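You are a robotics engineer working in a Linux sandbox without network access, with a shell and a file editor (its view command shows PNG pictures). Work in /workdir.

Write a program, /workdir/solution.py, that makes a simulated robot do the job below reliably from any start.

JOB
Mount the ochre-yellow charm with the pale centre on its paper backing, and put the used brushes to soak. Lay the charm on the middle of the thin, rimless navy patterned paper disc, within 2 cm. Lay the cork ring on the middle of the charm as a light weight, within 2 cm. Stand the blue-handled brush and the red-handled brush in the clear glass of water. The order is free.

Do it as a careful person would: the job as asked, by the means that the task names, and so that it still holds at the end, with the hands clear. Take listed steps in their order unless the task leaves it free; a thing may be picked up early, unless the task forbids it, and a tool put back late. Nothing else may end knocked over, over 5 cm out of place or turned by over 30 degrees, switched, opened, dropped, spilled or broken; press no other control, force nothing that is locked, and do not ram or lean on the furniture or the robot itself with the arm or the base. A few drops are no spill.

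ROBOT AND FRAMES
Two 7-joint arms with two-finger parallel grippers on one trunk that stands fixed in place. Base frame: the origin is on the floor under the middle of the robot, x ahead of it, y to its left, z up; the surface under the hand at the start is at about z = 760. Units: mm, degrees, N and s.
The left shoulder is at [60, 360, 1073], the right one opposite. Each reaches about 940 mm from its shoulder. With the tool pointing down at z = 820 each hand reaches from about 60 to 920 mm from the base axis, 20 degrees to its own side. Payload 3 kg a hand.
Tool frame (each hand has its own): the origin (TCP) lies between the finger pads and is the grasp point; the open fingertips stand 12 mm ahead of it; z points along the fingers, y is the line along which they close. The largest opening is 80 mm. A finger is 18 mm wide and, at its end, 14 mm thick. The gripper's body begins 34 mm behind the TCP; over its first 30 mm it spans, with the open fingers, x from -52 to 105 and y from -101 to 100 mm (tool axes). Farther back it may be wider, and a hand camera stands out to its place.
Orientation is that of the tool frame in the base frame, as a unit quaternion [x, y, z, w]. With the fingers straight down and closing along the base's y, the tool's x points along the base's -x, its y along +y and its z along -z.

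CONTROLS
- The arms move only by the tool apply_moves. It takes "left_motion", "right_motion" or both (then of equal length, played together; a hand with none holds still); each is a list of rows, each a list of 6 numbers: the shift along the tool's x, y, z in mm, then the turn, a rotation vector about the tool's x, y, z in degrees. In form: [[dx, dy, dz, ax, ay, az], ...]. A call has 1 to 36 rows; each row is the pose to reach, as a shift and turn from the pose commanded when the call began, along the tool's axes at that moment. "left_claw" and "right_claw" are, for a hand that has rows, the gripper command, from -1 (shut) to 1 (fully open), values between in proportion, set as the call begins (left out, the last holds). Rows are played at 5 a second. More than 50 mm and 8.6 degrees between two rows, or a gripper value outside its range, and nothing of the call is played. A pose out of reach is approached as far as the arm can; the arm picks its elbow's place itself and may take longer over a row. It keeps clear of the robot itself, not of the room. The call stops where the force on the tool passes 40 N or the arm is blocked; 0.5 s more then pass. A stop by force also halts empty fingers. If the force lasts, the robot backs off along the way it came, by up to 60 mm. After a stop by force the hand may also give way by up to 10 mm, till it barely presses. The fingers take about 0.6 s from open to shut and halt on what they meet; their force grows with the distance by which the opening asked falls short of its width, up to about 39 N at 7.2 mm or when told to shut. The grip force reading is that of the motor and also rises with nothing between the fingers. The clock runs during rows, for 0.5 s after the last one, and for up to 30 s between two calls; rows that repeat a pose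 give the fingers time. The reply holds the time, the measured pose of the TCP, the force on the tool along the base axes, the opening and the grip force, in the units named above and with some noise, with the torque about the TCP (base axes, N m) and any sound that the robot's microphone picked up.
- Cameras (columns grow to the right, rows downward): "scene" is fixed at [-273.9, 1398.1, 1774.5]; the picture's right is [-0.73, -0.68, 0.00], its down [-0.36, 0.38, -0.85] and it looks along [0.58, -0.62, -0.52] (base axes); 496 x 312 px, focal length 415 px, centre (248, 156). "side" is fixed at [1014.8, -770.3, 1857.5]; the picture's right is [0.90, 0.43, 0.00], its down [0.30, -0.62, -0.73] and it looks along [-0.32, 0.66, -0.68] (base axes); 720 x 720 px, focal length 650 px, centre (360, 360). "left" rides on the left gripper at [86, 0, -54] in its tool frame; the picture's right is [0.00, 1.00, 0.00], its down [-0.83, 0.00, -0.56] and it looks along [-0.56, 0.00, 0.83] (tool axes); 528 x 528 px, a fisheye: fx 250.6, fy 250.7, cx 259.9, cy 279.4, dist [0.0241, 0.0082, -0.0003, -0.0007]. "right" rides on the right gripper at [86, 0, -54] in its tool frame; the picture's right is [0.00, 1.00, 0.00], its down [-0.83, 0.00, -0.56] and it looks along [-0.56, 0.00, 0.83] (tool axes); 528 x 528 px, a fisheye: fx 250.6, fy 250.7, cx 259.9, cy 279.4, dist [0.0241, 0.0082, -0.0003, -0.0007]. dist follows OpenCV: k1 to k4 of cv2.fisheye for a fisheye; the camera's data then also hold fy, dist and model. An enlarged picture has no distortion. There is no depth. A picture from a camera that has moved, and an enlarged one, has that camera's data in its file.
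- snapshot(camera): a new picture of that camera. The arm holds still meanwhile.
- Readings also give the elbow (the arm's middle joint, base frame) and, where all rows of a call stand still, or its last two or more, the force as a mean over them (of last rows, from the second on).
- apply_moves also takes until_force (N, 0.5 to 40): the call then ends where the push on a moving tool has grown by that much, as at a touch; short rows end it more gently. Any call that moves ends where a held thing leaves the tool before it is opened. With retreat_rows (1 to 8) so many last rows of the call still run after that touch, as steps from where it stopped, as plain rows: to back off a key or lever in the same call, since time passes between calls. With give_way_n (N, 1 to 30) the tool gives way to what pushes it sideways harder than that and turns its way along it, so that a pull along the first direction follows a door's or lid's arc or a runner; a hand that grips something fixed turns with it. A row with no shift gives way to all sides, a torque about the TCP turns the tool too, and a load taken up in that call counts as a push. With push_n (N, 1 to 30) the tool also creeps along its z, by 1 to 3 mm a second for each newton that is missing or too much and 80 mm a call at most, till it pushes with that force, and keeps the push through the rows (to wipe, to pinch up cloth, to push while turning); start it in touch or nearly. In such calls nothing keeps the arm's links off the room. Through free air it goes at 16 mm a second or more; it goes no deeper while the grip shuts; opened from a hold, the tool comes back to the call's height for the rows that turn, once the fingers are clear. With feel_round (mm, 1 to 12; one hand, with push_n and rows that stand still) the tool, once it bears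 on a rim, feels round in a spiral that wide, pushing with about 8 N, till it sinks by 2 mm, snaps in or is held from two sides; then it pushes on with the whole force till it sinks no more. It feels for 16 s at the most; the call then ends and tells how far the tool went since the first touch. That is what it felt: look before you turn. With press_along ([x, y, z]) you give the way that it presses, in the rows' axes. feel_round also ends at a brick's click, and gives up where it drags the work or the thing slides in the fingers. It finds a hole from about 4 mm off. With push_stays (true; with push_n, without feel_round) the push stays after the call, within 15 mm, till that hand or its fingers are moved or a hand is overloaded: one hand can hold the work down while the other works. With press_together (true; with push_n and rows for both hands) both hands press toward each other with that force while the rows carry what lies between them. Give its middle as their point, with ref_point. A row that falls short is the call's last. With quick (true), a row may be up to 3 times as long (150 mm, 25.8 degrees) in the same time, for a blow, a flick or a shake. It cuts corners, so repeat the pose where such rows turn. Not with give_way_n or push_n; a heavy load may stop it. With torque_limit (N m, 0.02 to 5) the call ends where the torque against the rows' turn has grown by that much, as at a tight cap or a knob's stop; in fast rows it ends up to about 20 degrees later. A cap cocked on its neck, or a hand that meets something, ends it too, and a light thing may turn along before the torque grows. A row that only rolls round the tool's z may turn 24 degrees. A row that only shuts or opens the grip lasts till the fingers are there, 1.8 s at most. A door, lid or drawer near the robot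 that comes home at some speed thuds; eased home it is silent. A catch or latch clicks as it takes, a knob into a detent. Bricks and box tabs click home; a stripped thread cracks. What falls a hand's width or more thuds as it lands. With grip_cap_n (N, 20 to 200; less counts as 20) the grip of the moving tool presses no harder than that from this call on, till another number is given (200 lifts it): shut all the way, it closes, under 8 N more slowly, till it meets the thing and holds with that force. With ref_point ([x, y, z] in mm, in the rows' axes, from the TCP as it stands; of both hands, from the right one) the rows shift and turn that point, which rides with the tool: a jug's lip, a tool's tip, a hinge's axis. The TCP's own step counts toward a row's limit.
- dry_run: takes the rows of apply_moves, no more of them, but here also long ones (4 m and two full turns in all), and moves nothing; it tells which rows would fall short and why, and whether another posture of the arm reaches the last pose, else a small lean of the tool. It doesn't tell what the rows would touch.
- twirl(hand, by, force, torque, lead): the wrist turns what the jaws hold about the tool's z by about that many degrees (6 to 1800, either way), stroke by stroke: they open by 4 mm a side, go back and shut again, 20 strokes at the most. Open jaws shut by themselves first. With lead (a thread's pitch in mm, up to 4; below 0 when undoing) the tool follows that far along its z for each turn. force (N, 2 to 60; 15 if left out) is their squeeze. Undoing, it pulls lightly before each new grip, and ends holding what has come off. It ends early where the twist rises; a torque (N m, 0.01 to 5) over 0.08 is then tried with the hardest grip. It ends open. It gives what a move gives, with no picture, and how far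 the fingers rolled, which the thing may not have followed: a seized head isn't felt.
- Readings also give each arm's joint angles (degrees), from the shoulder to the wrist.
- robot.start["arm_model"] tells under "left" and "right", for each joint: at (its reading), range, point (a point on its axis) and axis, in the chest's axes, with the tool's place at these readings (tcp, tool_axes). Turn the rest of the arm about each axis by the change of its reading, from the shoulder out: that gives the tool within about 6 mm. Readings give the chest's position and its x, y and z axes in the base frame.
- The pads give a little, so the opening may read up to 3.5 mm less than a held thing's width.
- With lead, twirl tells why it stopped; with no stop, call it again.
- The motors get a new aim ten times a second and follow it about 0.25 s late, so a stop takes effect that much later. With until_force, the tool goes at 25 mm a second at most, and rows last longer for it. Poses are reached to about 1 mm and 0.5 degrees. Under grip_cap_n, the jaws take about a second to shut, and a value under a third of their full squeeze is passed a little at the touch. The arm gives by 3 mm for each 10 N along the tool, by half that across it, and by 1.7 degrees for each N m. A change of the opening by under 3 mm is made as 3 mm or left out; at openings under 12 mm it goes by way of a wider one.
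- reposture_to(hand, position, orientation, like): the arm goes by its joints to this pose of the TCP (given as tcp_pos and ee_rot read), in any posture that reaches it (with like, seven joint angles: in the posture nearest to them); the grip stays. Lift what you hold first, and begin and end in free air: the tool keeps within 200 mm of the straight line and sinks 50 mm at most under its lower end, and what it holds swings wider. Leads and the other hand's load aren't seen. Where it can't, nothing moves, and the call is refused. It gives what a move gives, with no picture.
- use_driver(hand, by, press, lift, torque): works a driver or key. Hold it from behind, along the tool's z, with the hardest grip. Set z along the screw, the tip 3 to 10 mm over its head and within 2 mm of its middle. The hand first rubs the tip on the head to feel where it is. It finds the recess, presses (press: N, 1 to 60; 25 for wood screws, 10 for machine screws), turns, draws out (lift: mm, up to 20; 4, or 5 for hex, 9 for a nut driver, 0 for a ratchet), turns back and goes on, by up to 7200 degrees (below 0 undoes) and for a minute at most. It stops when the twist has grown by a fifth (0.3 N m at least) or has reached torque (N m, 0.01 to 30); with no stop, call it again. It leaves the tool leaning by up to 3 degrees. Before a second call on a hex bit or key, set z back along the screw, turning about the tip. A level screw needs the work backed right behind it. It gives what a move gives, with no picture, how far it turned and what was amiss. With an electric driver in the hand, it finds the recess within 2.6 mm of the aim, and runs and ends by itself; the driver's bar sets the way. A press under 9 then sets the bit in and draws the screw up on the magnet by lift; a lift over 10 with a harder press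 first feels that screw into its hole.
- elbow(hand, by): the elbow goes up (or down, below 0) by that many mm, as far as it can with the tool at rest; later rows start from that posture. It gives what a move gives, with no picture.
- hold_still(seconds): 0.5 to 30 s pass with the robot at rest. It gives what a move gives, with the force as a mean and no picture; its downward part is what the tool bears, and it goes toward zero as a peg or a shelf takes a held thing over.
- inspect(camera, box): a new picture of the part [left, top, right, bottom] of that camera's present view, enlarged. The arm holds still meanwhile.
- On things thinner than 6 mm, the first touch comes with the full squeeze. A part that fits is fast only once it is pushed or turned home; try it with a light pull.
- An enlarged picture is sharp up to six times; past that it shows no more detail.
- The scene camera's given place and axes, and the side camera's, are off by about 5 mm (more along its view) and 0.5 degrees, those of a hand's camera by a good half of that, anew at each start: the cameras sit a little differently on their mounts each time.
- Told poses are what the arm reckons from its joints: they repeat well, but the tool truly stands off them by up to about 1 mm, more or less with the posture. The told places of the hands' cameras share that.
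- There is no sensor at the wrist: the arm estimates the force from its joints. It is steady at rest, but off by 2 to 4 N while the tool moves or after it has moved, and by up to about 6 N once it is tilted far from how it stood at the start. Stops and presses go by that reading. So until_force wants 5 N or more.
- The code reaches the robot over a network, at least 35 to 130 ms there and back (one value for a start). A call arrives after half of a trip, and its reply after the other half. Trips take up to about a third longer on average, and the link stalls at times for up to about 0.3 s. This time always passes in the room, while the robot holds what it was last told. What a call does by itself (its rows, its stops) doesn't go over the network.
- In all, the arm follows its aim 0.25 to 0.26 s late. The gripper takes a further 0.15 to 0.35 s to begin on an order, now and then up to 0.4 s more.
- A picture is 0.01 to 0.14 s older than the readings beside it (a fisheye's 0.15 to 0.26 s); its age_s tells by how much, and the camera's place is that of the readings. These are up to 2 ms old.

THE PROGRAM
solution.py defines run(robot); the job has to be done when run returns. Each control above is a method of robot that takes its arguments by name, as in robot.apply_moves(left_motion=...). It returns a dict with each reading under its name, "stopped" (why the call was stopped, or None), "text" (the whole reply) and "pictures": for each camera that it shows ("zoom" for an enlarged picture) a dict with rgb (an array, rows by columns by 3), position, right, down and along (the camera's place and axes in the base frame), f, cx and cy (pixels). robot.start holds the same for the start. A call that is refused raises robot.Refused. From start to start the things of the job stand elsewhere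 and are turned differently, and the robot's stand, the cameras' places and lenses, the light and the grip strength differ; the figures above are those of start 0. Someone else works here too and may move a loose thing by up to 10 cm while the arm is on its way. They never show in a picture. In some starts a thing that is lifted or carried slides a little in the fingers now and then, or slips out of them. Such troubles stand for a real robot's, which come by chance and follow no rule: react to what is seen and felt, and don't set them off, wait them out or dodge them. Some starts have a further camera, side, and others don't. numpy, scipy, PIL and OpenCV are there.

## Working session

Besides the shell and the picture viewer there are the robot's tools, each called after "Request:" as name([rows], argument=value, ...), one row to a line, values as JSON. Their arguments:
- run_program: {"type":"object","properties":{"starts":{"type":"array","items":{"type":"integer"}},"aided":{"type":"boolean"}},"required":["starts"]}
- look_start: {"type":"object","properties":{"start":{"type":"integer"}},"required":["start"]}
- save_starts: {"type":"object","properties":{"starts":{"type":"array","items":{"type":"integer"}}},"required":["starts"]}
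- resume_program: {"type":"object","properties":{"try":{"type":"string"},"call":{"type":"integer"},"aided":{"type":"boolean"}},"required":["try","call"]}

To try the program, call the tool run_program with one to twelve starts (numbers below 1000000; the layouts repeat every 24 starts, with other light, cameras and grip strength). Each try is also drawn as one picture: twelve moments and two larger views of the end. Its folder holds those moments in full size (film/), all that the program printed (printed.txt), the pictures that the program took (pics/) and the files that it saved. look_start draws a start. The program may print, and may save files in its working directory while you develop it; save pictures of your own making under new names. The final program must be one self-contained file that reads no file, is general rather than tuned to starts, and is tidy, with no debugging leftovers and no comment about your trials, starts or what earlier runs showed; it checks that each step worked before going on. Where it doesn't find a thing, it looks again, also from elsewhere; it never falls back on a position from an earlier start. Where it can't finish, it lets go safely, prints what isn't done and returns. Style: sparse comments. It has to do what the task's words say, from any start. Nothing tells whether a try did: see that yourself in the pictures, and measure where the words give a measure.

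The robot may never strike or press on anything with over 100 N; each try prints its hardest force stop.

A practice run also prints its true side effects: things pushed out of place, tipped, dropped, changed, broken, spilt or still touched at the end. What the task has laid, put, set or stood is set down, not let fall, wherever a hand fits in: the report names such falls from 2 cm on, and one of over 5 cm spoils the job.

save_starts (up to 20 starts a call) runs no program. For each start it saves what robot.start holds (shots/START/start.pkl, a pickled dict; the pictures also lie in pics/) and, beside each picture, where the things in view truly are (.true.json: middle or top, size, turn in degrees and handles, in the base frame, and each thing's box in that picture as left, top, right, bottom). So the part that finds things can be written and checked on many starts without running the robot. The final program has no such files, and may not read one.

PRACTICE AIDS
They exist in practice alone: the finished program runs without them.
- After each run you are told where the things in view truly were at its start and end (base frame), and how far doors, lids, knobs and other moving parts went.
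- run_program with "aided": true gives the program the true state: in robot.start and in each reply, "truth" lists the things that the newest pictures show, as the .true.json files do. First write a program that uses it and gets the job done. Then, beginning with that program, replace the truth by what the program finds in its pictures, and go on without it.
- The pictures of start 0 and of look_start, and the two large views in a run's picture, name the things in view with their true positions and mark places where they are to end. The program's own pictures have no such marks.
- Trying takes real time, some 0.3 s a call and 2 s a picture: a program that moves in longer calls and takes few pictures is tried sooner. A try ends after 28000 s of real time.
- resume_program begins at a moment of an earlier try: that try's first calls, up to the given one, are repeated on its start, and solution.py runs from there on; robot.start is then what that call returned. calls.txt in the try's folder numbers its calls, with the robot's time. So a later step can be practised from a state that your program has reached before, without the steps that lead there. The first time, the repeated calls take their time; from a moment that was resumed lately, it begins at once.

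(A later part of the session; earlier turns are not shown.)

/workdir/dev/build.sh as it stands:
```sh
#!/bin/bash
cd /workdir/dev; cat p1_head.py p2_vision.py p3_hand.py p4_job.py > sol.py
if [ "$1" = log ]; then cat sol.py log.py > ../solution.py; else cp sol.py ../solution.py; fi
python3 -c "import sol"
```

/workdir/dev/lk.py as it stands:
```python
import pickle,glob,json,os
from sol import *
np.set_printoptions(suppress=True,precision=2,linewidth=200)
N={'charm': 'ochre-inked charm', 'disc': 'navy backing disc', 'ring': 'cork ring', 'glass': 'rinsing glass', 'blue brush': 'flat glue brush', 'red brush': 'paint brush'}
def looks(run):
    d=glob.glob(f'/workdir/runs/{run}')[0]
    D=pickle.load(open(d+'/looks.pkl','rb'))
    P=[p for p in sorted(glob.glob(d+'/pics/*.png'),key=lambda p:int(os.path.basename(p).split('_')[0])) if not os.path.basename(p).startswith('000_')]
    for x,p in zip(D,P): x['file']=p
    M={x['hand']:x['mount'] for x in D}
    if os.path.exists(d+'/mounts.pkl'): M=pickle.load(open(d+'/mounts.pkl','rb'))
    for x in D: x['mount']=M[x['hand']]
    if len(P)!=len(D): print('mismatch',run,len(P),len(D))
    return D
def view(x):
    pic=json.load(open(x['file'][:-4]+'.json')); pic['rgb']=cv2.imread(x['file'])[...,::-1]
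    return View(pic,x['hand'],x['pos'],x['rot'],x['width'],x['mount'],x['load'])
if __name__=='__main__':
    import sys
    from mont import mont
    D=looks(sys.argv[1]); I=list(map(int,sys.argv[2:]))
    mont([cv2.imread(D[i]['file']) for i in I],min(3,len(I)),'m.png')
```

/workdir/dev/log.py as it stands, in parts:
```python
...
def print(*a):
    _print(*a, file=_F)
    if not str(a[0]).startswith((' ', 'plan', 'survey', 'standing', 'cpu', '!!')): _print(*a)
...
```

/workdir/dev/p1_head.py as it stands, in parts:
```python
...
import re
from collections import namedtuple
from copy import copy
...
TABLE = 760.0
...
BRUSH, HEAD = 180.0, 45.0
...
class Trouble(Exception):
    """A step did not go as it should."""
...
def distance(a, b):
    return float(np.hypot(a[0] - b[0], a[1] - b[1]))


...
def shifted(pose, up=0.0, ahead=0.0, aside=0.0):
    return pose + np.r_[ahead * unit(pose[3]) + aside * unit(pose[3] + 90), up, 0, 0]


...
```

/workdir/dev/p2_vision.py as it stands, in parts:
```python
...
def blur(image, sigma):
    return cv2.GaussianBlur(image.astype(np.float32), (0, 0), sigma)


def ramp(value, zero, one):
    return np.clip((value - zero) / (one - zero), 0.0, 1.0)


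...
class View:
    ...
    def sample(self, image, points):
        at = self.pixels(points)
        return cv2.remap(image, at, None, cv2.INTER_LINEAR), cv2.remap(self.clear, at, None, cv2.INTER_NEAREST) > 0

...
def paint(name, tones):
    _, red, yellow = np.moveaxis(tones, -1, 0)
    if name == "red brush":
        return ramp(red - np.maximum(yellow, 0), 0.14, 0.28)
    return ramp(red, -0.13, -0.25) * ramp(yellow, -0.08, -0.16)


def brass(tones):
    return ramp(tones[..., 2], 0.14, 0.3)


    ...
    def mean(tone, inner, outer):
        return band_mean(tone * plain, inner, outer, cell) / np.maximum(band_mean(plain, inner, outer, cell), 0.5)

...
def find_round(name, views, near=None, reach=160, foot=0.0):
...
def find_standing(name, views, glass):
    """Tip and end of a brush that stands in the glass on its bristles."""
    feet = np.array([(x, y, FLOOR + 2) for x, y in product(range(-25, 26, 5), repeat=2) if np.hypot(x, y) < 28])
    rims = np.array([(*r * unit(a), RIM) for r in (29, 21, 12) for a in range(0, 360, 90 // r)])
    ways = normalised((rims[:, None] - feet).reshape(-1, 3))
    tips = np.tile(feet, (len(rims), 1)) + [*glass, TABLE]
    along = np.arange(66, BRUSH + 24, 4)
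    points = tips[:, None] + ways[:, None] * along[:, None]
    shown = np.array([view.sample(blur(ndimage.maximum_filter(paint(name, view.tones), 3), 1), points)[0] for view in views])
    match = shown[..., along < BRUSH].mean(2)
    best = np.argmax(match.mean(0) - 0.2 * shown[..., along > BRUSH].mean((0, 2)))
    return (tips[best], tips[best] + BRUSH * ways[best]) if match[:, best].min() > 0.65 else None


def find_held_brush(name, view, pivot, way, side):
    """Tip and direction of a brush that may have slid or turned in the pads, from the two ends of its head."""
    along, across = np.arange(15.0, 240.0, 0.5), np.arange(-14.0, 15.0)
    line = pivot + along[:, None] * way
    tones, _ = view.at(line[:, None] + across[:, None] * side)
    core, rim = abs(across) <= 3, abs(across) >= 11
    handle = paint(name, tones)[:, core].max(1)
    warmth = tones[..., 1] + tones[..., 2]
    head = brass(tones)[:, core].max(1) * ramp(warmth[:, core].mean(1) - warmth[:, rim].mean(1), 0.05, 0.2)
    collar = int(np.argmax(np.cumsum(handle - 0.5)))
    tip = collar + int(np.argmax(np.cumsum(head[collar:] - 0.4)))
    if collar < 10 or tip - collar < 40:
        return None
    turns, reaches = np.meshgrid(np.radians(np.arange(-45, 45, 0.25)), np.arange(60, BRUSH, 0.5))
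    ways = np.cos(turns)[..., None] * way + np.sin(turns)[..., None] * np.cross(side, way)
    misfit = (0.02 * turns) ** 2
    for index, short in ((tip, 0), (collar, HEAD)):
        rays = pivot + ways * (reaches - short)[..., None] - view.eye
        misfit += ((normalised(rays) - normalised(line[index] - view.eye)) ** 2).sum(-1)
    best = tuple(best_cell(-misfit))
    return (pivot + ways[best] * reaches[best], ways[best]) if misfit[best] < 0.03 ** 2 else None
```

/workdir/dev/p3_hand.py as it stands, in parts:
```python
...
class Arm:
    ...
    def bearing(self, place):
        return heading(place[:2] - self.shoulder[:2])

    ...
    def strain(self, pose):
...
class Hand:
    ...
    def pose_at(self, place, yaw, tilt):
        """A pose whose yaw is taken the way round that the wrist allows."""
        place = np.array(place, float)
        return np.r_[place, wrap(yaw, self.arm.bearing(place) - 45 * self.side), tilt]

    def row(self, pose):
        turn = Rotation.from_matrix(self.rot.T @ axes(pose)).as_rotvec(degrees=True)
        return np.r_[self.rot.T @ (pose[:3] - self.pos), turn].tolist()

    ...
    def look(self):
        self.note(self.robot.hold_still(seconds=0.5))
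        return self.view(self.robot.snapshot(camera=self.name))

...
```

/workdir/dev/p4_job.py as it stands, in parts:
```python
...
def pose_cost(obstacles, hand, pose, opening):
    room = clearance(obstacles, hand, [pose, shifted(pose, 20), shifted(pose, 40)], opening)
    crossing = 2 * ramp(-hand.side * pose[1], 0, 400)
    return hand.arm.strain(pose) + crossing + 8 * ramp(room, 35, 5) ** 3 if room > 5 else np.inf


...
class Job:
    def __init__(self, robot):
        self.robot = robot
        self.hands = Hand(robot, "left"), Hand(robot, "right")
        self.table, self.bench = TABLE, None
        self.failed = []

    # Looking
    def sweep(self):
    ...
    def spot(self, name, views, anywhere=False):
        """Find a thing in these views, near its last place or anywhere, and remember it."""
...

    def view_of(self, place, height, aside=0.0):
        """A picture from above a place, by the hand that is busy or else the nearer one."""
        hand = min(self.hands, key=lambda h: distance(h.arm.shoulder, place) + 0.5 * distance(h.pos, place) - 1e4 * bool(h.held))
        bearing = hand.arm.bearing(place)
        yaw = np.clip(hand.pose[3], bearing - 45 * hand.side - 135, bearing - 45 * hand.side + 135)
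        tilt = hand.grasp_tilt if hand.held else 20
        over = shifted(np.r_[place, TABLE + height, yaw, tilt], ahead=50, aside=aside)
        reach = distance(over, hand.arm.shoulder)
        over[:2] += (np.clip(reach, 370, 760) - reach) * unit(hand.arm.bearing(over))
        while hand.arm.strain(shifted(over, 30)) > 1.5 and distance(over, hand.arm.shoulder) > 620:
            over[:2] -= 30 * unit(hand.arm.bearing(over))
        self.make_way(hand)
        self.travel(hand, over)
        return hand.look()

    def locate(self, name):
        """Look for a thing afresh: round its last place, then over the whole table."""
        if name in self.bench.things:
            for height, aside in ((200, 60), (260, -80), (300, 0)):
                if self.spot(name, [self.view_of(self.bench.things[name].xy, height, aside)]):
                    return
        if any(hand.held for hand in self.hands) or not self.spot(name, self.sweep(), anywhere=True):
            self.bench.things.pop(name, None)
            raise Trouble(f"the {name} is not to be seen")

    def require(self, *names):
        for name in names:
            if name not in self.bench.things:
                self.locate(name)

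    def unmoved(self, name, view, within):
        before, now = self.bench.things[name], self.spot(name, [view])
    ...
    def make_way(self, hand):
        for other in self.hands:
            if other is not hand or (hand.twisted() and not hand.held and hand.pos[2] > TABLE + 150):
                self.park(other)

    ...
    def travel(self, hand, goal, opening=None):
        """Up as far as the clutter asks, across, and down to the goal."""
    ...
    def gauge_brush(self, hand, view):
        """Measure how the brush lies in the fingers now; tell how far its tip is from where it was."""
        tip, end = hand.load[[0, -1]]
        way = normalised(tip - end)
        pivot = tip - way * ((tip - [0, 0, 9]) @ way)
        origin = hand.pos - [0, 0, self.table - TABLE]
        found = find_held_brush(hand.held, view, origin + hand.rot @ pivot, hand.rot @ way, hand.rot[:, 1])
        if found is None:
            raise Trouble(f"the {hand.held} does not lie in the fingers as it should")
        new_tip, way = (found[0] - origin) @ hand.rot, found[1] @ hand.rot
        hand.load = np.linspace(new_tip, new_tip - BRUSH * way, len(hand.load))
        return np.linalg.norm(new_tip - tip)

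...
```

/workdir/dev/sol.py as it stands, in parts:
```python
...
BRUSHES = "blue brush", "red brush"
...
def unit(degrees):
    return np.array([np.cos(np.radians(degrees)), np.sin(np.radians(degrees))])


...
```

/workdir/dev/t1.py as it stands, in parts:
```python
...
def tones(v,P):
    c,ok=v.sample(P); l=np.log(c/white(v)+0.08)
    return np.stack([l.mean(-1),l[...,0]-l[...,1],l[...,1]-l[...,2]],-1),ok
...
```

View /workdir/dev/m.png

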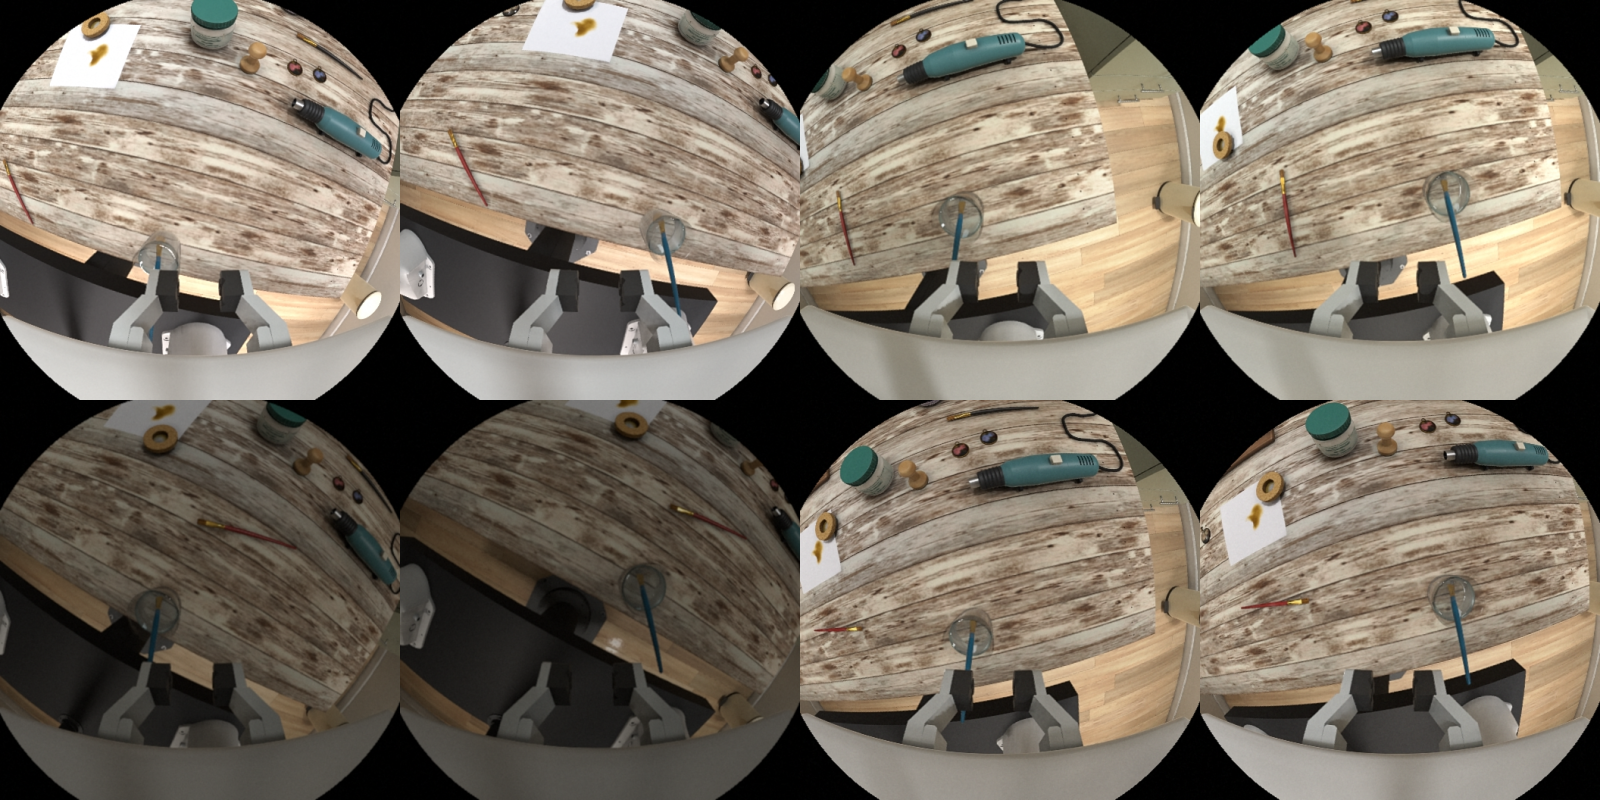

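```bash
cd /workdir/dev && cat > t12.py <<'E'
from lk import *
import sys
for d in sorted(sum((glob.glob(f'../runs/{p}_*') for p in sys.argv[1:]),[])):
    run=os.path.basename(d); D=looks(run); prev=None
    for i,x in enumerate(D):
        if not x['held']: prev=None; continue
        t=x['truth'][N[x['held']]]; c=(np.array(t['centre'])-x['pos'])@x['rot']
        tl=t['tilt']+x['pose'][4] if x['held'] in BRUSHES else t['tilt']
        if x['held'] in BRUSHES:
            if prev is not None and (np.linalg.norm(c-prev[0])>3): print(run,i,x['held'],prev[0].round(),round(prev[1]),'->',c.round(),round(tl),t['tilt'])
        else:
            w=np.array(t['centre'])-x['pos']
            if x['held']=='charm': w[:2]-=8.5*unit(t['yaw']+90)
            if np.hypot(*w[:2])>3.5 or t['tilt']>3 or abs(w[2]+11)>3: print(run,i,x['held'],w.round(),t['tilt'])
        prev=c,tl
E
python3 t12.py 010 011 012; python3 lk.py 012_start18 119 121 123
```

```text
010_start22 14 charm [  1.   0. -16.] 2
011_start7 37 red brush [16.  0. 29.] 173 -> [19.  1. 31.] 105 117
012_start16 14 charm [ -1.  -0. -15.] 0
012_start16 114 red brush [21. -0. 25.] 30 -> [23. -0. 22.] 23 89
012_start19 31 blue brush [19. -0. 25.] 32 -> [21.  0. 27.] 30 42
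012_start23 14 charm [ -0.   1. -11.] 4
```

View /workdir/dev/m.png

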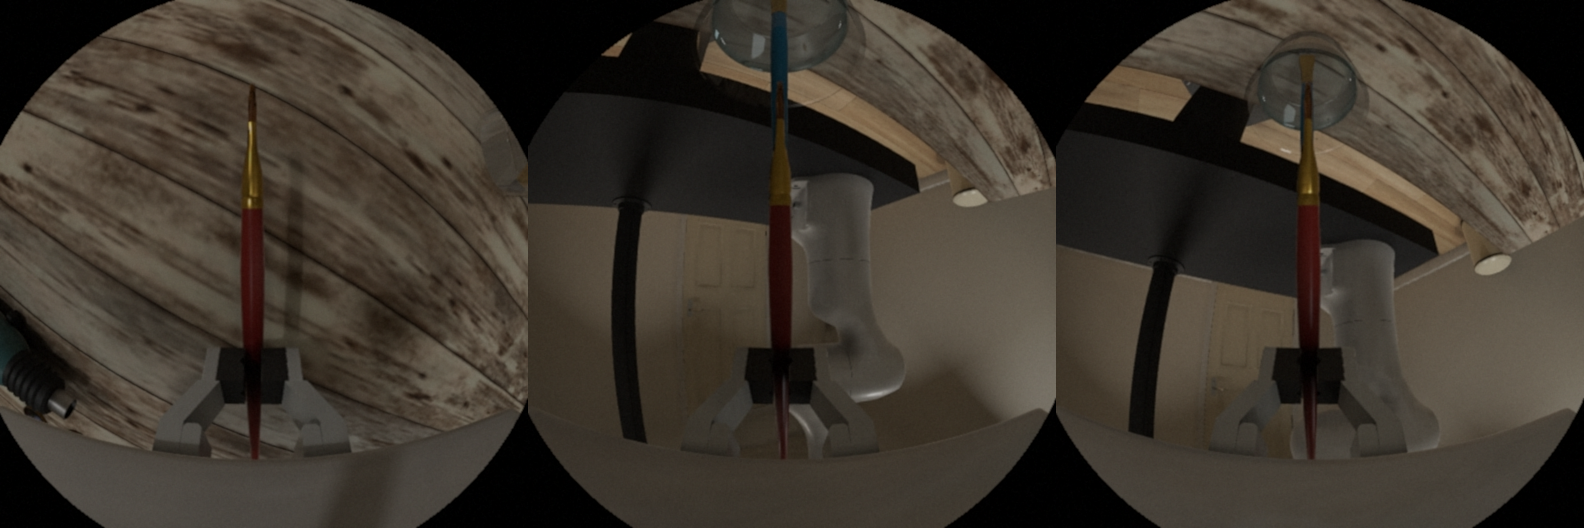

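```bash
cd /workdir/dev && python3 - <<'E'
s=open('p2_vision.py').read()
old=s[s.index("    shown = np.array([view.sample("):s.index("def find_held_brush")]
new='''    shown, seen = map(np.array, zip(*(view.sample(blur(ndimage.maximum_filter(paint(name, view.tones), 3), 1), points)
                                      for view in views)))
    handle = seen & (along < BRUSH)
    best = np.argmax(((shown - 0.3) * handle - 0.6 * shown * (seen & ~handle)).sum((0, 2)))
    match = (shown * handle)[:, best].sum(1) / np.maximum(handle[:, best].sum(1), 8)
    return (tips[best], tips[best] + BRUSH * ways[best]) if match.min() > 0.65 else None


'''
s=s.replace(old,new)
s=s.replace('''def find_held_brush(name, view, pivot, way, side):
    """Tip and direction of a brush that may have slid or turned in the pads, from the two ends of its head."""''',
'''def find_held_brush(name, view, pivot, way, side, reach):
    """Tip and direction of a brush in the pads: a small slide shows at its collar, a turn at both ends of its head."""''')
s=s.replace('''    warmth = tones[..., 1] + tones[..., 2]
    head = brass(tones)[:, core].max(1) * ramp(warmth[:, core].mean(1) - warmth[:, rim].mean(1), 0.05, 0.2)
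    collar = int(np.argmax(np.cumsum(handle - 0.5)))
''','''    collar = int(np.argmax(np.cumsum(handle - 0.5)))
    if abs(along[collar] + HEAD - reach) < 13:
        return pivot + way * (along[collar] + HEAD), way
    warmth = tones[..., 1] + tones[..., 2]
    head = brass(tones)[:, core].max(1) * ramp(warmth[:, core].mean(1) - warmth[:, rim].mean(1), 0.05, 0.2)
''')
open('p2_vision.py','w').write(s)

s=open('p3_hand.py').read()
s=s.replace("    def row(self, pose):",'''    def effort(self, pose):
        return self.arm.strain(pose) + 2 * ramp(-self.side * pose[1], 0, 400)

    def row(self, pose):''')
open('p3_hand.py','w').write(s)

s=open('p4_job.py').read()
s=s.replace("""    crossing = 2 * ramp(-hand.side * pose[1], 0, 400)
    return hand.arm.strain(pose) + crossing + 8""","""    return hand.effort(pose) + 8""")
old=s[s.index("    def view_of"):s.index("    def require")]
new='''    def view_of(self, place, height, aside=0.0):
        """A picture from above a place, by the hand that is busy or else by the handier one."""
        options = []
        hands = [hand for hand in self.hands if hand.held] or self.hands
        for hand, turn, span in product(hands, range(-180, 180, 30), ((320, 760), (370, 700), (420, 620))):
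            over = hand.pose_at([*place, TABLE + height], hand.pose[3] + turn, hand.grasp_tilt if hand.held else 20)
            over = shifted(over, ahead=55, aside=aside)
            reach = distance(over, hand.arm.shoulder)
            off = np.clip(reach, *span) - reach
            over[:2] += off * unit(hand.arm.bearing(over))
            way = distance(hand.pos, over) / 300 + abs(over[3] - hand.pose[3]) / 120
            options.append((abs(off) / 30 + 1.5 * hand.effort(shifted(over, 30)) + way, hand, over))
        _, hand, over = min(options, key=lambda option: option[0])
        self.make_way(hand)
        self.travel(hand, over)
        return hand.look()

    def locate(self, name):
        """Look for a thing afresh: round its last place, then over the whole table."""
        if name in self.bench.things:
            for height, aside in ((200, 60), (260, -80), (300, 0)):
                if self.spot(name, [self.view_of(self.bench.things[name].xy, height, aside)]):
                    return
        if not any(hand.held for hand in self.hands) and self.searches[name] < 2:
            if self.spot(name, self.sweep(), anywhere=True):
                return
            self.searches[name] += 1
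        self.bench.things.pop(name, None)
        raise Trouble(f"the {name} is not to be seen")

'''
s=s.replace(old,new)
s=s.replace("        self.failed = []\n","        self.failed, self.searches = [], Counter()\n")
s=s.replace('''        pivot = tip - way * ((tip - [0, 0, 9]) @ way)
        origin = hand.pos - [0, 0, self.table - TABLE]
        found = find_held_brush(hand.held, view, origin + hand.rot @ pivot, hand.rot @ way, hand.rot[:, 1])
''','''        reach = (tip - [0, 0, 9]) @ way
        origin = hand.pos - [0, 0, self.table - TABLE]
        pivot = origin + hand.rot @ (tip - reach * way)
        found = find_held_brush(hand.held, view, pivot, hand.rot @ way, hand.rot[:, 1], reach)
''')
open('p4_job.py','w').write(s)
s=open('p1_head.py').read().replace("import namedtuple","import Counter, namedtuple"); open('p1_head.py','w').write(s)
E
./build.sh log; cat > t13.py <<'E'
# standing check on all consecutive look pairs near the glass
from lk import *
import sys,sol
for d in sorted(sum((glob.glob(f'../runs/{p}_*') for p in sys.argv[1:]),[])):
    run=os.path.basename(d); D=looks(run); out=[]
    for i in range(12,len(D)-1):
        if abs(D[i]['pose'][2]-1000)<3 and abs(D[i+1]['pose'][2]-1000)<3 and abs(D[i]['pose'][4]-20)<2:
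            V=[view(D[i]),view(D[i+1])]; T=D[i+1]['truth']
            g=find_round('glass',V,np.array(T['rinsing glass']['centre']))
            for n in BRUSHES:
                f=g and find_standing(n,V,g.xy); c=np.array(T[N[n]]['centre']); st=c[2]>820
                out.append(('MISS' if st else '-') if not f else (round(float(np.linalg.norm((f[0]+f[1])/2-c))) if st else 'FALSE'))
    print(run,out,end=' | ')
E
python3 t13.py 012 011
```

```text
011_start1 [2, '-', 5, 1] | 011_start2 [2, '-', 2, 3] | 011_start3 [1, '-', 1, 4] | 011_start4 [4, '-', 4, 2] | 011_start5 [3, '-', 2, 1] | 011_start6 [2, '-', 2, 3] | 011_start7 [1, '-', 4, 4] | 011_start8 [3, '-', 3, 3] | 012_start10 [3, '-', 3, 4] | 012_start12 ['MISS', '-', 1, 3] | 012_start13 [3, '-', 2, 4] | 012_start16 [6, '-', 5, 3] | 012_start17 [2, '-', 1, 2] | 012_start18 [4, '-'] | 012_start19 [2, '-', 5, 2] | 012_start20 [2, '-', 2, 2] | 012_start21 [6, '-', 6, 4] | 012_start23 [2, '-', 'MISS', 6] | 012_start3 [2, '-', 4, 2] | 
```

Request:
run_program(starts=[12,16,18,23,28,34], aided=true)

```text
start 12: the program ran to its end; ended at 364 s after 178 calls; force stops 0; side effects: none; picture: runs/013_start12/film.png
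truly, at the start (base frame, mm): ochre-inked charm middle [653.0, -56.0, 764.0], turned -2.0 degrees; navy backing disc middle [720.0, 23.0, 760.0], turned 102.0 degrees; cork ring middle [463.0, 206.0, 766.0], turned -39.0 degrees; flat glue brush middle [556.0, -199.0, 764.0], turned -63.0 degrees; water glass top [324.0, -225.0, 766.0], turned -121.0 degrees; charm stand middle [1003.0, 779.0, 849.0], turned 73.0 degrees; paint brush middle [341.0, 149.0, 764.0], turned 44.0 degrees; lid middle [725.0, -205.0, 830.0], turned -90.0 degrees; felt-faced presser middle [680.0, -285.0, 792.0], turned -90.0 degrees; decoupage glue jar middle [725.0, -205.0, 796.0], turned -90.0 degrees; rose pendant middle [719.0, -370.0, 761.0], turned -82.0 degrees; punch lever middle [673.0, 435.0, 870.0], turned to -18.0 degrees (shut -18.0, open 8.0); heat tool switch middle [630.0, -505.0, 814.0], slid to 0.0 (shut 0.0, open 10.0); bluebell pendant middle [732.0, -425.0, 761.0], turned -82.0 degrees; craft heat tool middle [630.0, -481.0, 786.0], turned -90.0 degrees; finished flower charm middle [693.0, 171.0, 764.0], turned -62.0 degrees
truly, at the end (base frame, mm): ochre-inked charm middle [721.0, 32.0, 764.0], turned -2.0 degrees; navy backing disc middle [720.0, 23.0, 761.0], turned 102.0 degrees; cork ring middle [718.0, 25.0, 775.0], turned -43.0 degrees; flat glue brush middle [300.0, -231.0, 841.0], turned 16.0 degrees; water glass top [324.0, -225.0, 766.0], turned -121.0 degrees; charm stand middle [1003.0, 779.0, 849.0], turned 73.0 degrees; paint brush middle [302.0, -239.0, 843.0], turned 14.0 degrees; heat tool switch middle [630.0, -505.0, 814.0], slid to 0.0 (shut 0.0, open 10.0); punch lever middle [673.0, 435.0, 870.0], turned to -18.0 degrees (shut -18.0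, open 8.0); purple patterned card middle [595.0, 545.0, 760.0], turned -87.0 degrees; craft heat tool middle [630.0, -481.0, 786.0], turned -90.0 degrees; plywood round middle [610.0, 640.0, 761.0], turned -50.0 degrees; punch ram middle [680.0, 435.0, 834.0], slid to -17.6 (shut -18.0, open 8.0); kraft price tag middle [552.0, 760.0, 760.0], turned -90.0 degrees; punch drawer middle [632.0, 435.0, 770.0], slid to 0.0 (shut 0.0, open 135.0); plywood round middle [670.0, 645.0, 761.0], turned -90.0 degrees
truly, parts that move: punch lever turns from -18 (shut) to 8 (open) degrees: -18 at the start, -18 to -18 on the way, -18 at the end; heat tool switch slides from 0 (shut) to 10 (open) mm: 0 at the start, 0 to 0 on the way, 0 at the end; punch ram slides from -18 (shut) to 8 (open) mm: -17.6 at the start, -17.6 to -17.6 on the way, -17.6 at the end; punch drawer slides from 0 (shut) to 135 (open) mm: 0 at the start, 0 to 0 on the way, 0 at the end; domes drawer slides from 0 (shut) to 88 (open) mm: 0 at the start, 0 to 0 on the way, 0 at the end; keys drawer slides from 0 (shut) to 88 (open) mm: 0 at the start, 0 to 0 on the way, 0 at the end; rounds drawer slides from 0 (shut) to 88 (open) mm: 0 at the start, 0 to 0 on the way, 0 at the end; buttons drawer slides from 0 (shut) to 88 (open) mm: 0 at the start, 0 to 0 on the way, 0 at the end
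All done.

start 16: the program ran to its end; ended at 420 s after 203 calls; force stops 0; side effects: none; picture: runs/013_start16/film.png
truly, at the start (base frame, mm): ochre-inked charm middle [774.0, 106.0, 764.0], turned 138.0 degrees; navy backing disc middle [648.0, 36.0, 761.0], turned -83.0 degrees; cork ring middle [385.0, 146.0, 766.0], turned -18.0 degrees; flat glue brush middle [622.0, -106.0, 764.0], turned -67.0 degrees; water glass top [425.0, -371.0, 766.0], turned -53.0 degrees; charm stand middle [978.0, 858.0, 849.0], turned -175.0 degrees; paint brush middle [454.0, -81.0, 764.0], turned -13.0 degrees; rinsing glass middle [425.0, -371.0, 803.0], turned -53.0 degrees; heat tool switch middle [680.0, -455.0, 814.0], slid to 0.0 (shut 0.0, open 10.0); finished flower charm middle [743.0, 221.0, 764.0], turned -62.0 degrees; ink-stained scrap paper middle [703.0, 65.0, 760.0], its own corners [[630.0, 148.0, 760.0], [629.0, -18.0, 763.0], [775.0, -18.0, 760.0], [776.0, 147.0, 763.0]], 100% lying open; craft heat tool middle [680.0, -431.0, 786.0], turned -90.0 degrees; felt-faced presser middle [730.0, -235.0, 792.0], turned -90.0 degrees; punch lever middle [723.0, 485.0, 870.0], turned to -18.0 degrees (shut -18.0, open 8.0); lid middle [775.0, -155.0, 830.0], turned -90.0 degrees; rose pendant middle [769.0, -320.0, 761.0], turned -82.0 degrees
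truly, at the end (base frame, mm): ochre-inked charm middle [643.0, 26.0, 764.0], turned 138.0 degrees; navy backing disc middle [647.0, 34.0, 761.0], turned -83.0 degrees; cork ring middle [649.0, 32.0, 775.0], turned -18.0 degrees; flat glue brush middle [402.0, -363.0, 841.0], turned -16.0 degrees; water glass top [425.0, -371.0, 766.0], turned -53.0 degrees; charm stand middle [978.0, 858.0, 849.0], turned -175.0 degrees; paint brush middle [398.0, -370.0, 843.0], turned -21.0 degrees; rinsing glass middle [425.0, -371.0, 803.0], turned -53.0 degrees; punch lever middle [723.0, 485.0, 870.0], turned to -18.0 degrees (shut -18.0, open 8.0); heat tool switch middle [680.0, -455.0, 814.0], slid to 0.0 (shut 0.0, open 10.0); purple patterned card middle [645.0, 595.0, 760.0], turned -87.0 degrees; punch ram middle [730.0, 485.0, 834.0], slid to -17.6 (shut -18.0, open 8.0); craft heat tool middle [680.0, -431.0, 786.0], turned -90.0 degrees; punch drawer middle [682.0, 485.0, 770.0], slid to 0.0 (shut 0.0, open 135.0); plywood round middle [660.0, 690.0, 761.0], turned -50.0 degrees
truly, parts that move: heat tool switch slides from 0 (shut) to 10 (open) mm: 0 at the start, 0 to 0 on the way, 0 at the end; punch lever turns from -18 (shut) to 8 (open) degrees: -18 at the start, -18 to -18 on the way, -18 at the end; punch ram slides from -18 (shut) to 8 (open) mm: -17.6 at the start, -17.6 to -17.6 on the way, -17.6 at the end; punch drawer slides from 0 (shut) to 135 (open) mm: 0 at the start, 0 to 0 on the way, 0 at the end; keys drawer slides from 0 (shut) to 88 (open) mm: 0 at the start, 0 to 0 on the way, 0 at the end; buttons drawer slides from 0 (shut) to 88 (open) mm: 0 at the start, 0 to 0 on the way, 0 at the end; curing lamp button slides from 0 (shut) to 3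 (open) mm: -0 at the start, -0 to -0 on the way, -0 at the end
soak: the fingers did not close on the red brush
All done.

start 18: the program ran to its end; ended at 412 s after 196 calls; force stops 0; side effects: none; picture: runs/013_start18/film.png
truly, at the start (base frame, mm): ochre-inked charm middle [589.0, 166.0, 764.0], turned -103.0 degrees; navy backing disc middle [580.0, 57.0, 761.0], turned -21.0 degrees; cork ring middle [452.0, 164.0, 766.0], turned -179.0 degrees; flat glue brush middle [648.0, -65.0, 764.0], turned -94.0 degrees; water glass top [325.0, -98.0, 766.0], turned -109.0 degrees; charm stand middle [947.0, 892.0, 849.0], turned 91.0 degrees; paint brush middle [502.0, -164.0, 764.0], turned 108.0 degrees; ink-stained scrap paper middle [653.0, 115.0, 760.0], its own corners [[580.0, 198.0, 760.0], [579.0, 32.0, 763.0], [725.0, 32.0, 760.0], [726.0, 197.0, 763.0]], 100% lying open; finished flower charm middle [693.0, 271.0, 764.0], turned -62.0 degrees; rinsing glass middle [325.0, -98.0, 803.0], turned -109.0 degrees; red backing disc middle [838.0, 140.0, 764.0], turned -70.0 degrees; sepia-inked charm middle [859.0, 202.0, 768.0], turned -99.0 degrees; felt-faced presser middle [680.0, -185.0, 792.0], turned -90.0 degrees; lid middle [725.0, -105.0, 830.0], turned -90.0 degrees; violet-inked charm middle [861.0, 260.0, 768.0], turned -78.0 degrees; wooden work tray middle [857.0, 160.0, 767.0], turned -89.0 degrees
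truly, at the end (base frame, mm): ochre-inked charm middle [588.0, 55.0, 764.0], turned -103.0 degrees; navy backing disc middle [580.0, 57.0, 760.0], turned -21.0 degrees; cork ring middle [581.0, 58.0, 775.0], turned -173.0 degrees; flat glue brush middle [303.0, -109.0, 841.0], turned 30.0 degrees; water glass top [325.0, -98.0, 766.0], turned -109.0 degrees; charm stand middle [947.0, 892.0, 849.0], turned 91.0 degrees; paint brush middle [307.0, -117.0, 843.0], turned 24.0 degrees; punch lever middle [673.0, 535.0, 870.0], turned to -18.0 degrees (shut -18.0, open 8.0); punch ram middle [680.0, 535.0, 834.0], slid to -17.6 (shut -18.0, open 8.0); heat tool switch middle [630.0, -405.0, 814.0], slid to 0.0 (shut 0.0, open 10.0); purple patterned card middle [595.0, 645.0, 760.0], turned -87.0 degrees; punch drawer middle [632.0, 535.0, 770.0], slid to 0.0 (shut 0.0, open 135.0); craft heat tool middle [630.0, -381.0, 786.0], turned -90.0 degrees; circle punch middle [660.0, 535.0, 810.0], turned -90.0 degrees; plywood round middle [610.0, 740.0, 761.0], turned -50.0 degrees; brown patterned card middle [695.0, 645.0, 760.0], turned -94.0 degrees
truly, parts that move: punch lever turns from -18 (shut) to 8 (open) degrees: -18 at the start, -18 to -18 on the way, -18 at the end; punch ram slides from -18 (shut) to 8 (open) mm: -17.6 at the start, -17.6 to -17.6 on the way, -17.6 at the end; punch drawer slides from 0 (shut) to 135 (open) mm: 0 at the start, 0 to 0 on the way, 0 at the end; heat tool switch slides from 0 (shut) to 10 (open) mm: 0 at the start, 0 to 0 on the way, 0 at the end; rounds drawer slides from 0 (shut) to 88 (open) mm: 0 at the start, 0 to 0 on the way, 0 at the end; domes drawer slides from 0 (shut) to 88 (open) mm: 0 at the start, 0 to 0 on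 the way, 0 at the end; buttons drawer slides from 0 (shut) to 88 (open) mm: 0 at the start, 0 to 0 on the way, 0 at the end; keys drawer slides from 0 (shut) to 88 (open) mm: 0 at the start, 0 to 0 on the way, 0 at the end
All done.

start 23: the program ran to its end; ended at 397 s after 187 calls; force stops 0; side effects: none; picture: runs/013_start23/film.png
truly, at the start (base frame, mm): ochre-inked charm middle [726.0, 63.0, 764.0], turned -6.0 degrees; navy backing disc middle [685.0, -58.0, 761.0], turned -142.0 degrees; cork ring middle [323.0, 230.0, 766.0], turned 44.0 degrees; flat glue brush middle [601.0, -214.0, 764.0], turned 71.0 degrees; water glass top [401.0, -314.0, 766.0], turned 167.0 degrees; charm stand middle [995.0, 832.0, 849.0], turned 4.0 degrees; paint brush middle [467.0, 10.0, 764.0], turned -101.0 degrees; felt-faced presser middle [680.0, -285.0, 792.0], turned -90.0 degrees; rinsing glass middle [401.0, -314.0, 803.0], turned 167.0 degrees; heat tool switch middle [630.0, -505.0, 814.0], slid to 0.0 (shut 0.0, open 10.0); lid middle [725.0, -205.0, 830.0], turned -90.0 degrees; craft heat tool middle [630.0, -480.0, 786.0], turned -90.0 degrees; finished flower charm middle [693.0, 171.0, 764.0], turned -62.0 degrees; rose pendant middle [719.0, -369.0, 761.0], turned -82.0 degrees; decoupage glue jar middle [725.0, -205.0, 796.0], turned -90.0 degrees; punch lever middle [673.0, 435.0, 870.0], turned to -18.0 degrees (shut -18.0, open 8.0)
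truly, at the end (base frame, mm): ochre-inked charm middle [686.0, -48.0, 764.0], turned -5.0 degrees; navy backing disc middle [684.0, -58.0, 760.0], turned -142.0 degrees; cork ring middle [686.0, -56.0, 775.0], turned 44.0 degrees; flat glue brush middle [377.0, -308.0, 841.0], turned -17.0 degrees; water glass top [401.0, -314.0, 766.0], turned 166.0 degrees; charm stand middle [995.0, 832.0, 849.0], turned 4.0 degrees; paint brush middle [379.0, -301.0, 843.0], turned -13.0 degrees; heat tool switch middle [630.0, -505.0, 814.0], slid to 0.0 (shut 0.0, open 10.0); punch lever middle [673.0, 435.0, 870.0], turned to -18.0 degrees (shut -18.0, open 8.0); purple patterned card middle [595.0, 545.0, 760.0], turned -87.0 degrees; rinsing glass middle [401.0, -314.0, 803.0], turned 166.0 degrees; craft heat tool middle [630.0, -480.0, 786.0], turned -90.0 degrees; plywood round middle [610.0, 640.0, 761.0], turned -50.0 degrees; punch ram middle [680.0, 435.0, 834.0], slid to -17.6 (shut -18.0, open 8.0); kraft price tag middle [552.0, 760.0, 760.0], turned -90.0 degrees; punch drawer middle [632.0, 435.0, 770.0], slid to 0.0 (shut 0.0, open 135.0)
truly, parts that move: heat tool switch slides from 0 (shut) to 10 (open) mm: 0 at the start, 0 to 0 on the way, 0 at the end; punch lever turns from -18 (shut) to 8 (open) degrees: -18 at the start, -18 to -18 on the way, -18 at the end; punch ram slides from -18 (shut) to 8 (open) mm: -17.6 at the start, -17.6 to -17.6 on the way, -17.6 at the end; punch drawer slides from 0 (shut) to 135 (open) mm: 0 at the start, 0 to 0 on the way, 0 at the end; domes drawer slides from 0 (shut) to 88 (open) mm: 0 at the start, 0 to 0 on the way, 0 at the end; keys drawer slides from 0 (shut) to 88 (open) mm: 0 at the start, 0 to 0 on the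 way, 0 at the end; rounds drawer slides from 0 (shut) to 88 (open) mm: 0 at the start, 0 to 0 on the way, 0 at the end; buttons drawer slides from 0 (shut) to 88 (open) mm: 0 at the start, 0 to 0 on the way, 0 at the end
All done.

start 28: the program ran to its end; ended at 649 s after 313 calls; force stops 0; side effects: none; picture: runs/013_start28/film.png
truly, at the start (base frame, mm): ochre-inked charm middle [601.0, 79.0, 764.0], turned 142.0 degrees; navy backing disc middle [653.0, 112.0, 761.0], turned -47.0 degrees; cork ring middle [324.0, 345.0, 766.0], turned 164.0 degrees; flat glue brush middle [546.0, -140.0, 764.0], turned 92.0 degrees; water glass top [372.0, -321.0, 766.0], turned 96.0 degrees; charm stand middle [975.0, 873.0, 849.0], turned 107.0 degrees; paint brush middle [403.0, -70.0, 764.0], turned 30.0 degrees; lid middle [675.0, -155.0, 830.0], turned -90.0 degrees; felt-faced presser middle [630.0, -235.0, 792.0], turned -90.0 degrees; decoupage glue jar middle [675.0, -155.0, 796.0], turned -90.0 degrees; rinsing glass middle [372.0, -321.0, 803.0], turned 96.0 degrees; rose pendant middle [669.0, -320.0, 761.0], turned -82.0 degrees; finished flower charm middle [643.0, 221.0, 764.0], turned -62.0 degrees; ink-stained scrap paper middle [603.0, 65.0, 760.0], its own corners [[530.0, 148.0, 760.0], [529.0, -18.0, 763.0], [675.0, -18.0, 760.0], [676.0, 148.0, 763.0]], 100% lying open; heat tool switch middle [580.0, -455.0, 814.0], slid to 0.0 (shut 0.0, open 10.0); craft heat tool middle [580.0, -431.0, 786.0], turned -90.0 degrees
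truly, at the end (base frame, mm): ochre-inked charm middle [648.0, 106.0, 764.0], turned 139.0 degrees; navy backing disc middle [652.0, 113.0, 761.0], turned -51.0 degrees; cork ring middle [654.0, 112.0, 775.0], turned 170.0 degrees; flat glue brush middle [362.0, -344.0, 841.0], turned 61.0 degrees; water glass top [372.0, -321.0, 766.0], turned 96.0 degrees; charm stand middle [975.0, 873.0, 849.0], turned 107.0 degrees; paint brush middle [354.0, -340.0, 842.0], turned 63.0 degrees; punch lever middle [623.0, 485.0, 870.0], turned to -18.0 degrees (shut -18.0, open 8.0); heat tool switch middle [580.0, -455.0, 814.0], slid to 0.0 (shut 0.0, open 10.0); punch ram middle [630.0, 485.0, 834.0], slid to -17.6 (shut -18.0, open 8.0); purple patterned card middle [545.0, 595.0, 760.0], turned -87.0 degrees; craft heat tool middle [580.0, -431.0, 786.0], turned -90.0 degrees; punch drawer middle [582.0, 485.0, 770.0], slid to 0.0 (shut 0.0, open 135.0); rinsing glass middle [372.0, -321.0, 803.0], turned 96.0 degrees; plywood round middle [560.0, 690.0, 761.0], turned -50.0 degrees; circle punch middle [610.0, 485.0, 810.0], turned -90.0 degrees
truly, parts that move: heat tool switch slides from 0 (shut) to 10 (open) mm: 0 at the start, 0 to 0 on the way, 0 at the end; punch lever turns from -18 (shut) to 8 (open) degrees: -18 at the start, -18 to -18 on the way, -18 at the end; punch ram slides from -18 (shut) to 8 (open) mm: -17.6 at the start, -17.6 to -17.6 on the way, -17.6 at the end; punch drawer slides from 0 (shut) to 135 (open) mm: 0 at the start, 0 to 0 on the way, 0 at the end; domes drawer slides from 0 (shut) to 88 (open) mm: 0 at the start, 0 to 0 on the way, 0 at the end; rounds drawer slides from 0 (shut) to 88 (open) mm: 0 at the start, 0 to 0 on the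 way, 0 at the end; thread drawer slides from 0 (shut) to 88 (open) mm: 0 at the start, 0 to 0 on the way, 0 at the end; keys drawer slides from 0 (shut) to 88 (open) mm: 0 at the start, 0 to 0 on the way, 0 at the end
lay: the charm has left the middle of its disc
All done.

start 34: the program ran to its end; ended at 485 s after 244 calls; force stops 0; side effects: none; picture: runs/013_start34/film.png
truly, at the start (base frame, mm): ochre-inked charm middle [751.0, 2.0, 764.0], turned 24.0 degrees; navy backing disc middle [781.0, 75.0, 761.0], turned 22.0 degrees; cork ring middle [613.0, 262.0, 766.0], turned 70.0 degrees; flat glue brush middle [653.0, -80.0, 764.0], turned -179.0 degrees; water glass top [544.0, -421.0, 766.0], turned -78.0 degrees; charm stand middle [1095.0, 851.0, 849.0], turned -90.0 degrees; paint brush middle [484.0, -71.0, 764.0], turned 75.0 degrees; rinsing glass middle [544.0, -421.0, 803.0], turned -78.0 degrees; heat tool switch middle [730.0, -455.0, 814.0], slid to 0.0 (shut 0.0, open 10.0); felt-faced presser middle [780.0, -235.0, 792.0], turned -90.0 degrees; craft heat tool middle [730.0, -431.0, 786.0], turned -90.0 degrees; lid middle [825.0, -155.0, 830.0], turned -90.0 degrees; rose pendant middle [819.0, -320.0, 761.0], turned -82.0 degrees; decoupage glue jar middle [825.0, -155.0, 796.0], turned -90.0 degrees; bluebell pendant middle [832.0, -375.0, 761.0], turned -82.0 degrees; ink-stained scrap paper middle [753.0, 65.0, 760.0], its own corners [[680.0, 148.0, 760.0], [679.0, -18.0, 763.0], [825.0, -19.0, 760.0], [826.0, 147.0, 763.0]], 100% lying open
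truly, at the end (base frame, mm): ochre-inked charm middle [783.0, 81.0, 765.0], turned -15.0 degrees; navy backing disc middle [780.0, 75.0, 760.0], turned 22.0 degrees; cork ring middle [782.0, 71.0, 775.0], turned 50.0 degrees; flat glue brush middle [536.0, -392.0, 854.0], turned -76.0 degrees; water glass top [544.0, -421.0, 766.0], turned -78.0 degrees; charm stand middle [1095.0, 851.0, 849.0], turned -90.0 degrees; paint brush middle [519.0, -413.0, 844.0], turned -36.0 degrees; rinsing glass middle [544.0, -421.0, 803.0], turned -78.0 degrees; punch lever middle [773.0, 485.0, 870.0], turned to -18.0 degrees (shut -18.0, open 8.0); purple patterned card middle [695.0, 595.0, 760.0], turned -87.0 degrees; heat tool switch middle [730.0, -455.0, 814.0], slid to 0.0 (shut 0.0, open 10.0)
truly, parts that move: heat tool switch slides from 0 (shut) to 10 (open) mm: 0 at the start, 0 to 0 on the way, 0 at the end; punch lever turns from -18 (shut) to 8 (open) degrees: -18 at the start, -18 to -18 on the way, -18 at the end; punch ram slides from -18 (shut) to 8 (open) mm: -17.6 at the start, -17.6 to -17.6 on the way, -17.6 at the end; punch drawer slides from 0 (shut) to 135 (open) mm: 0 at the start, 0 to 0 on the way, 0 at the end; curing lamp button slides from 0 (shut) to 3 (open) mm: -0 at the start, -0 to -0 on the way, -0 at the end; buttons drawer slides from 0 (shut) to 88 (open) mm: 0 at the start, 0 to 0 on the way, 0 at the end
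soak: the red brush slipped out of the fingers
soak: the red brush slipped out of the fingers
All done.
```

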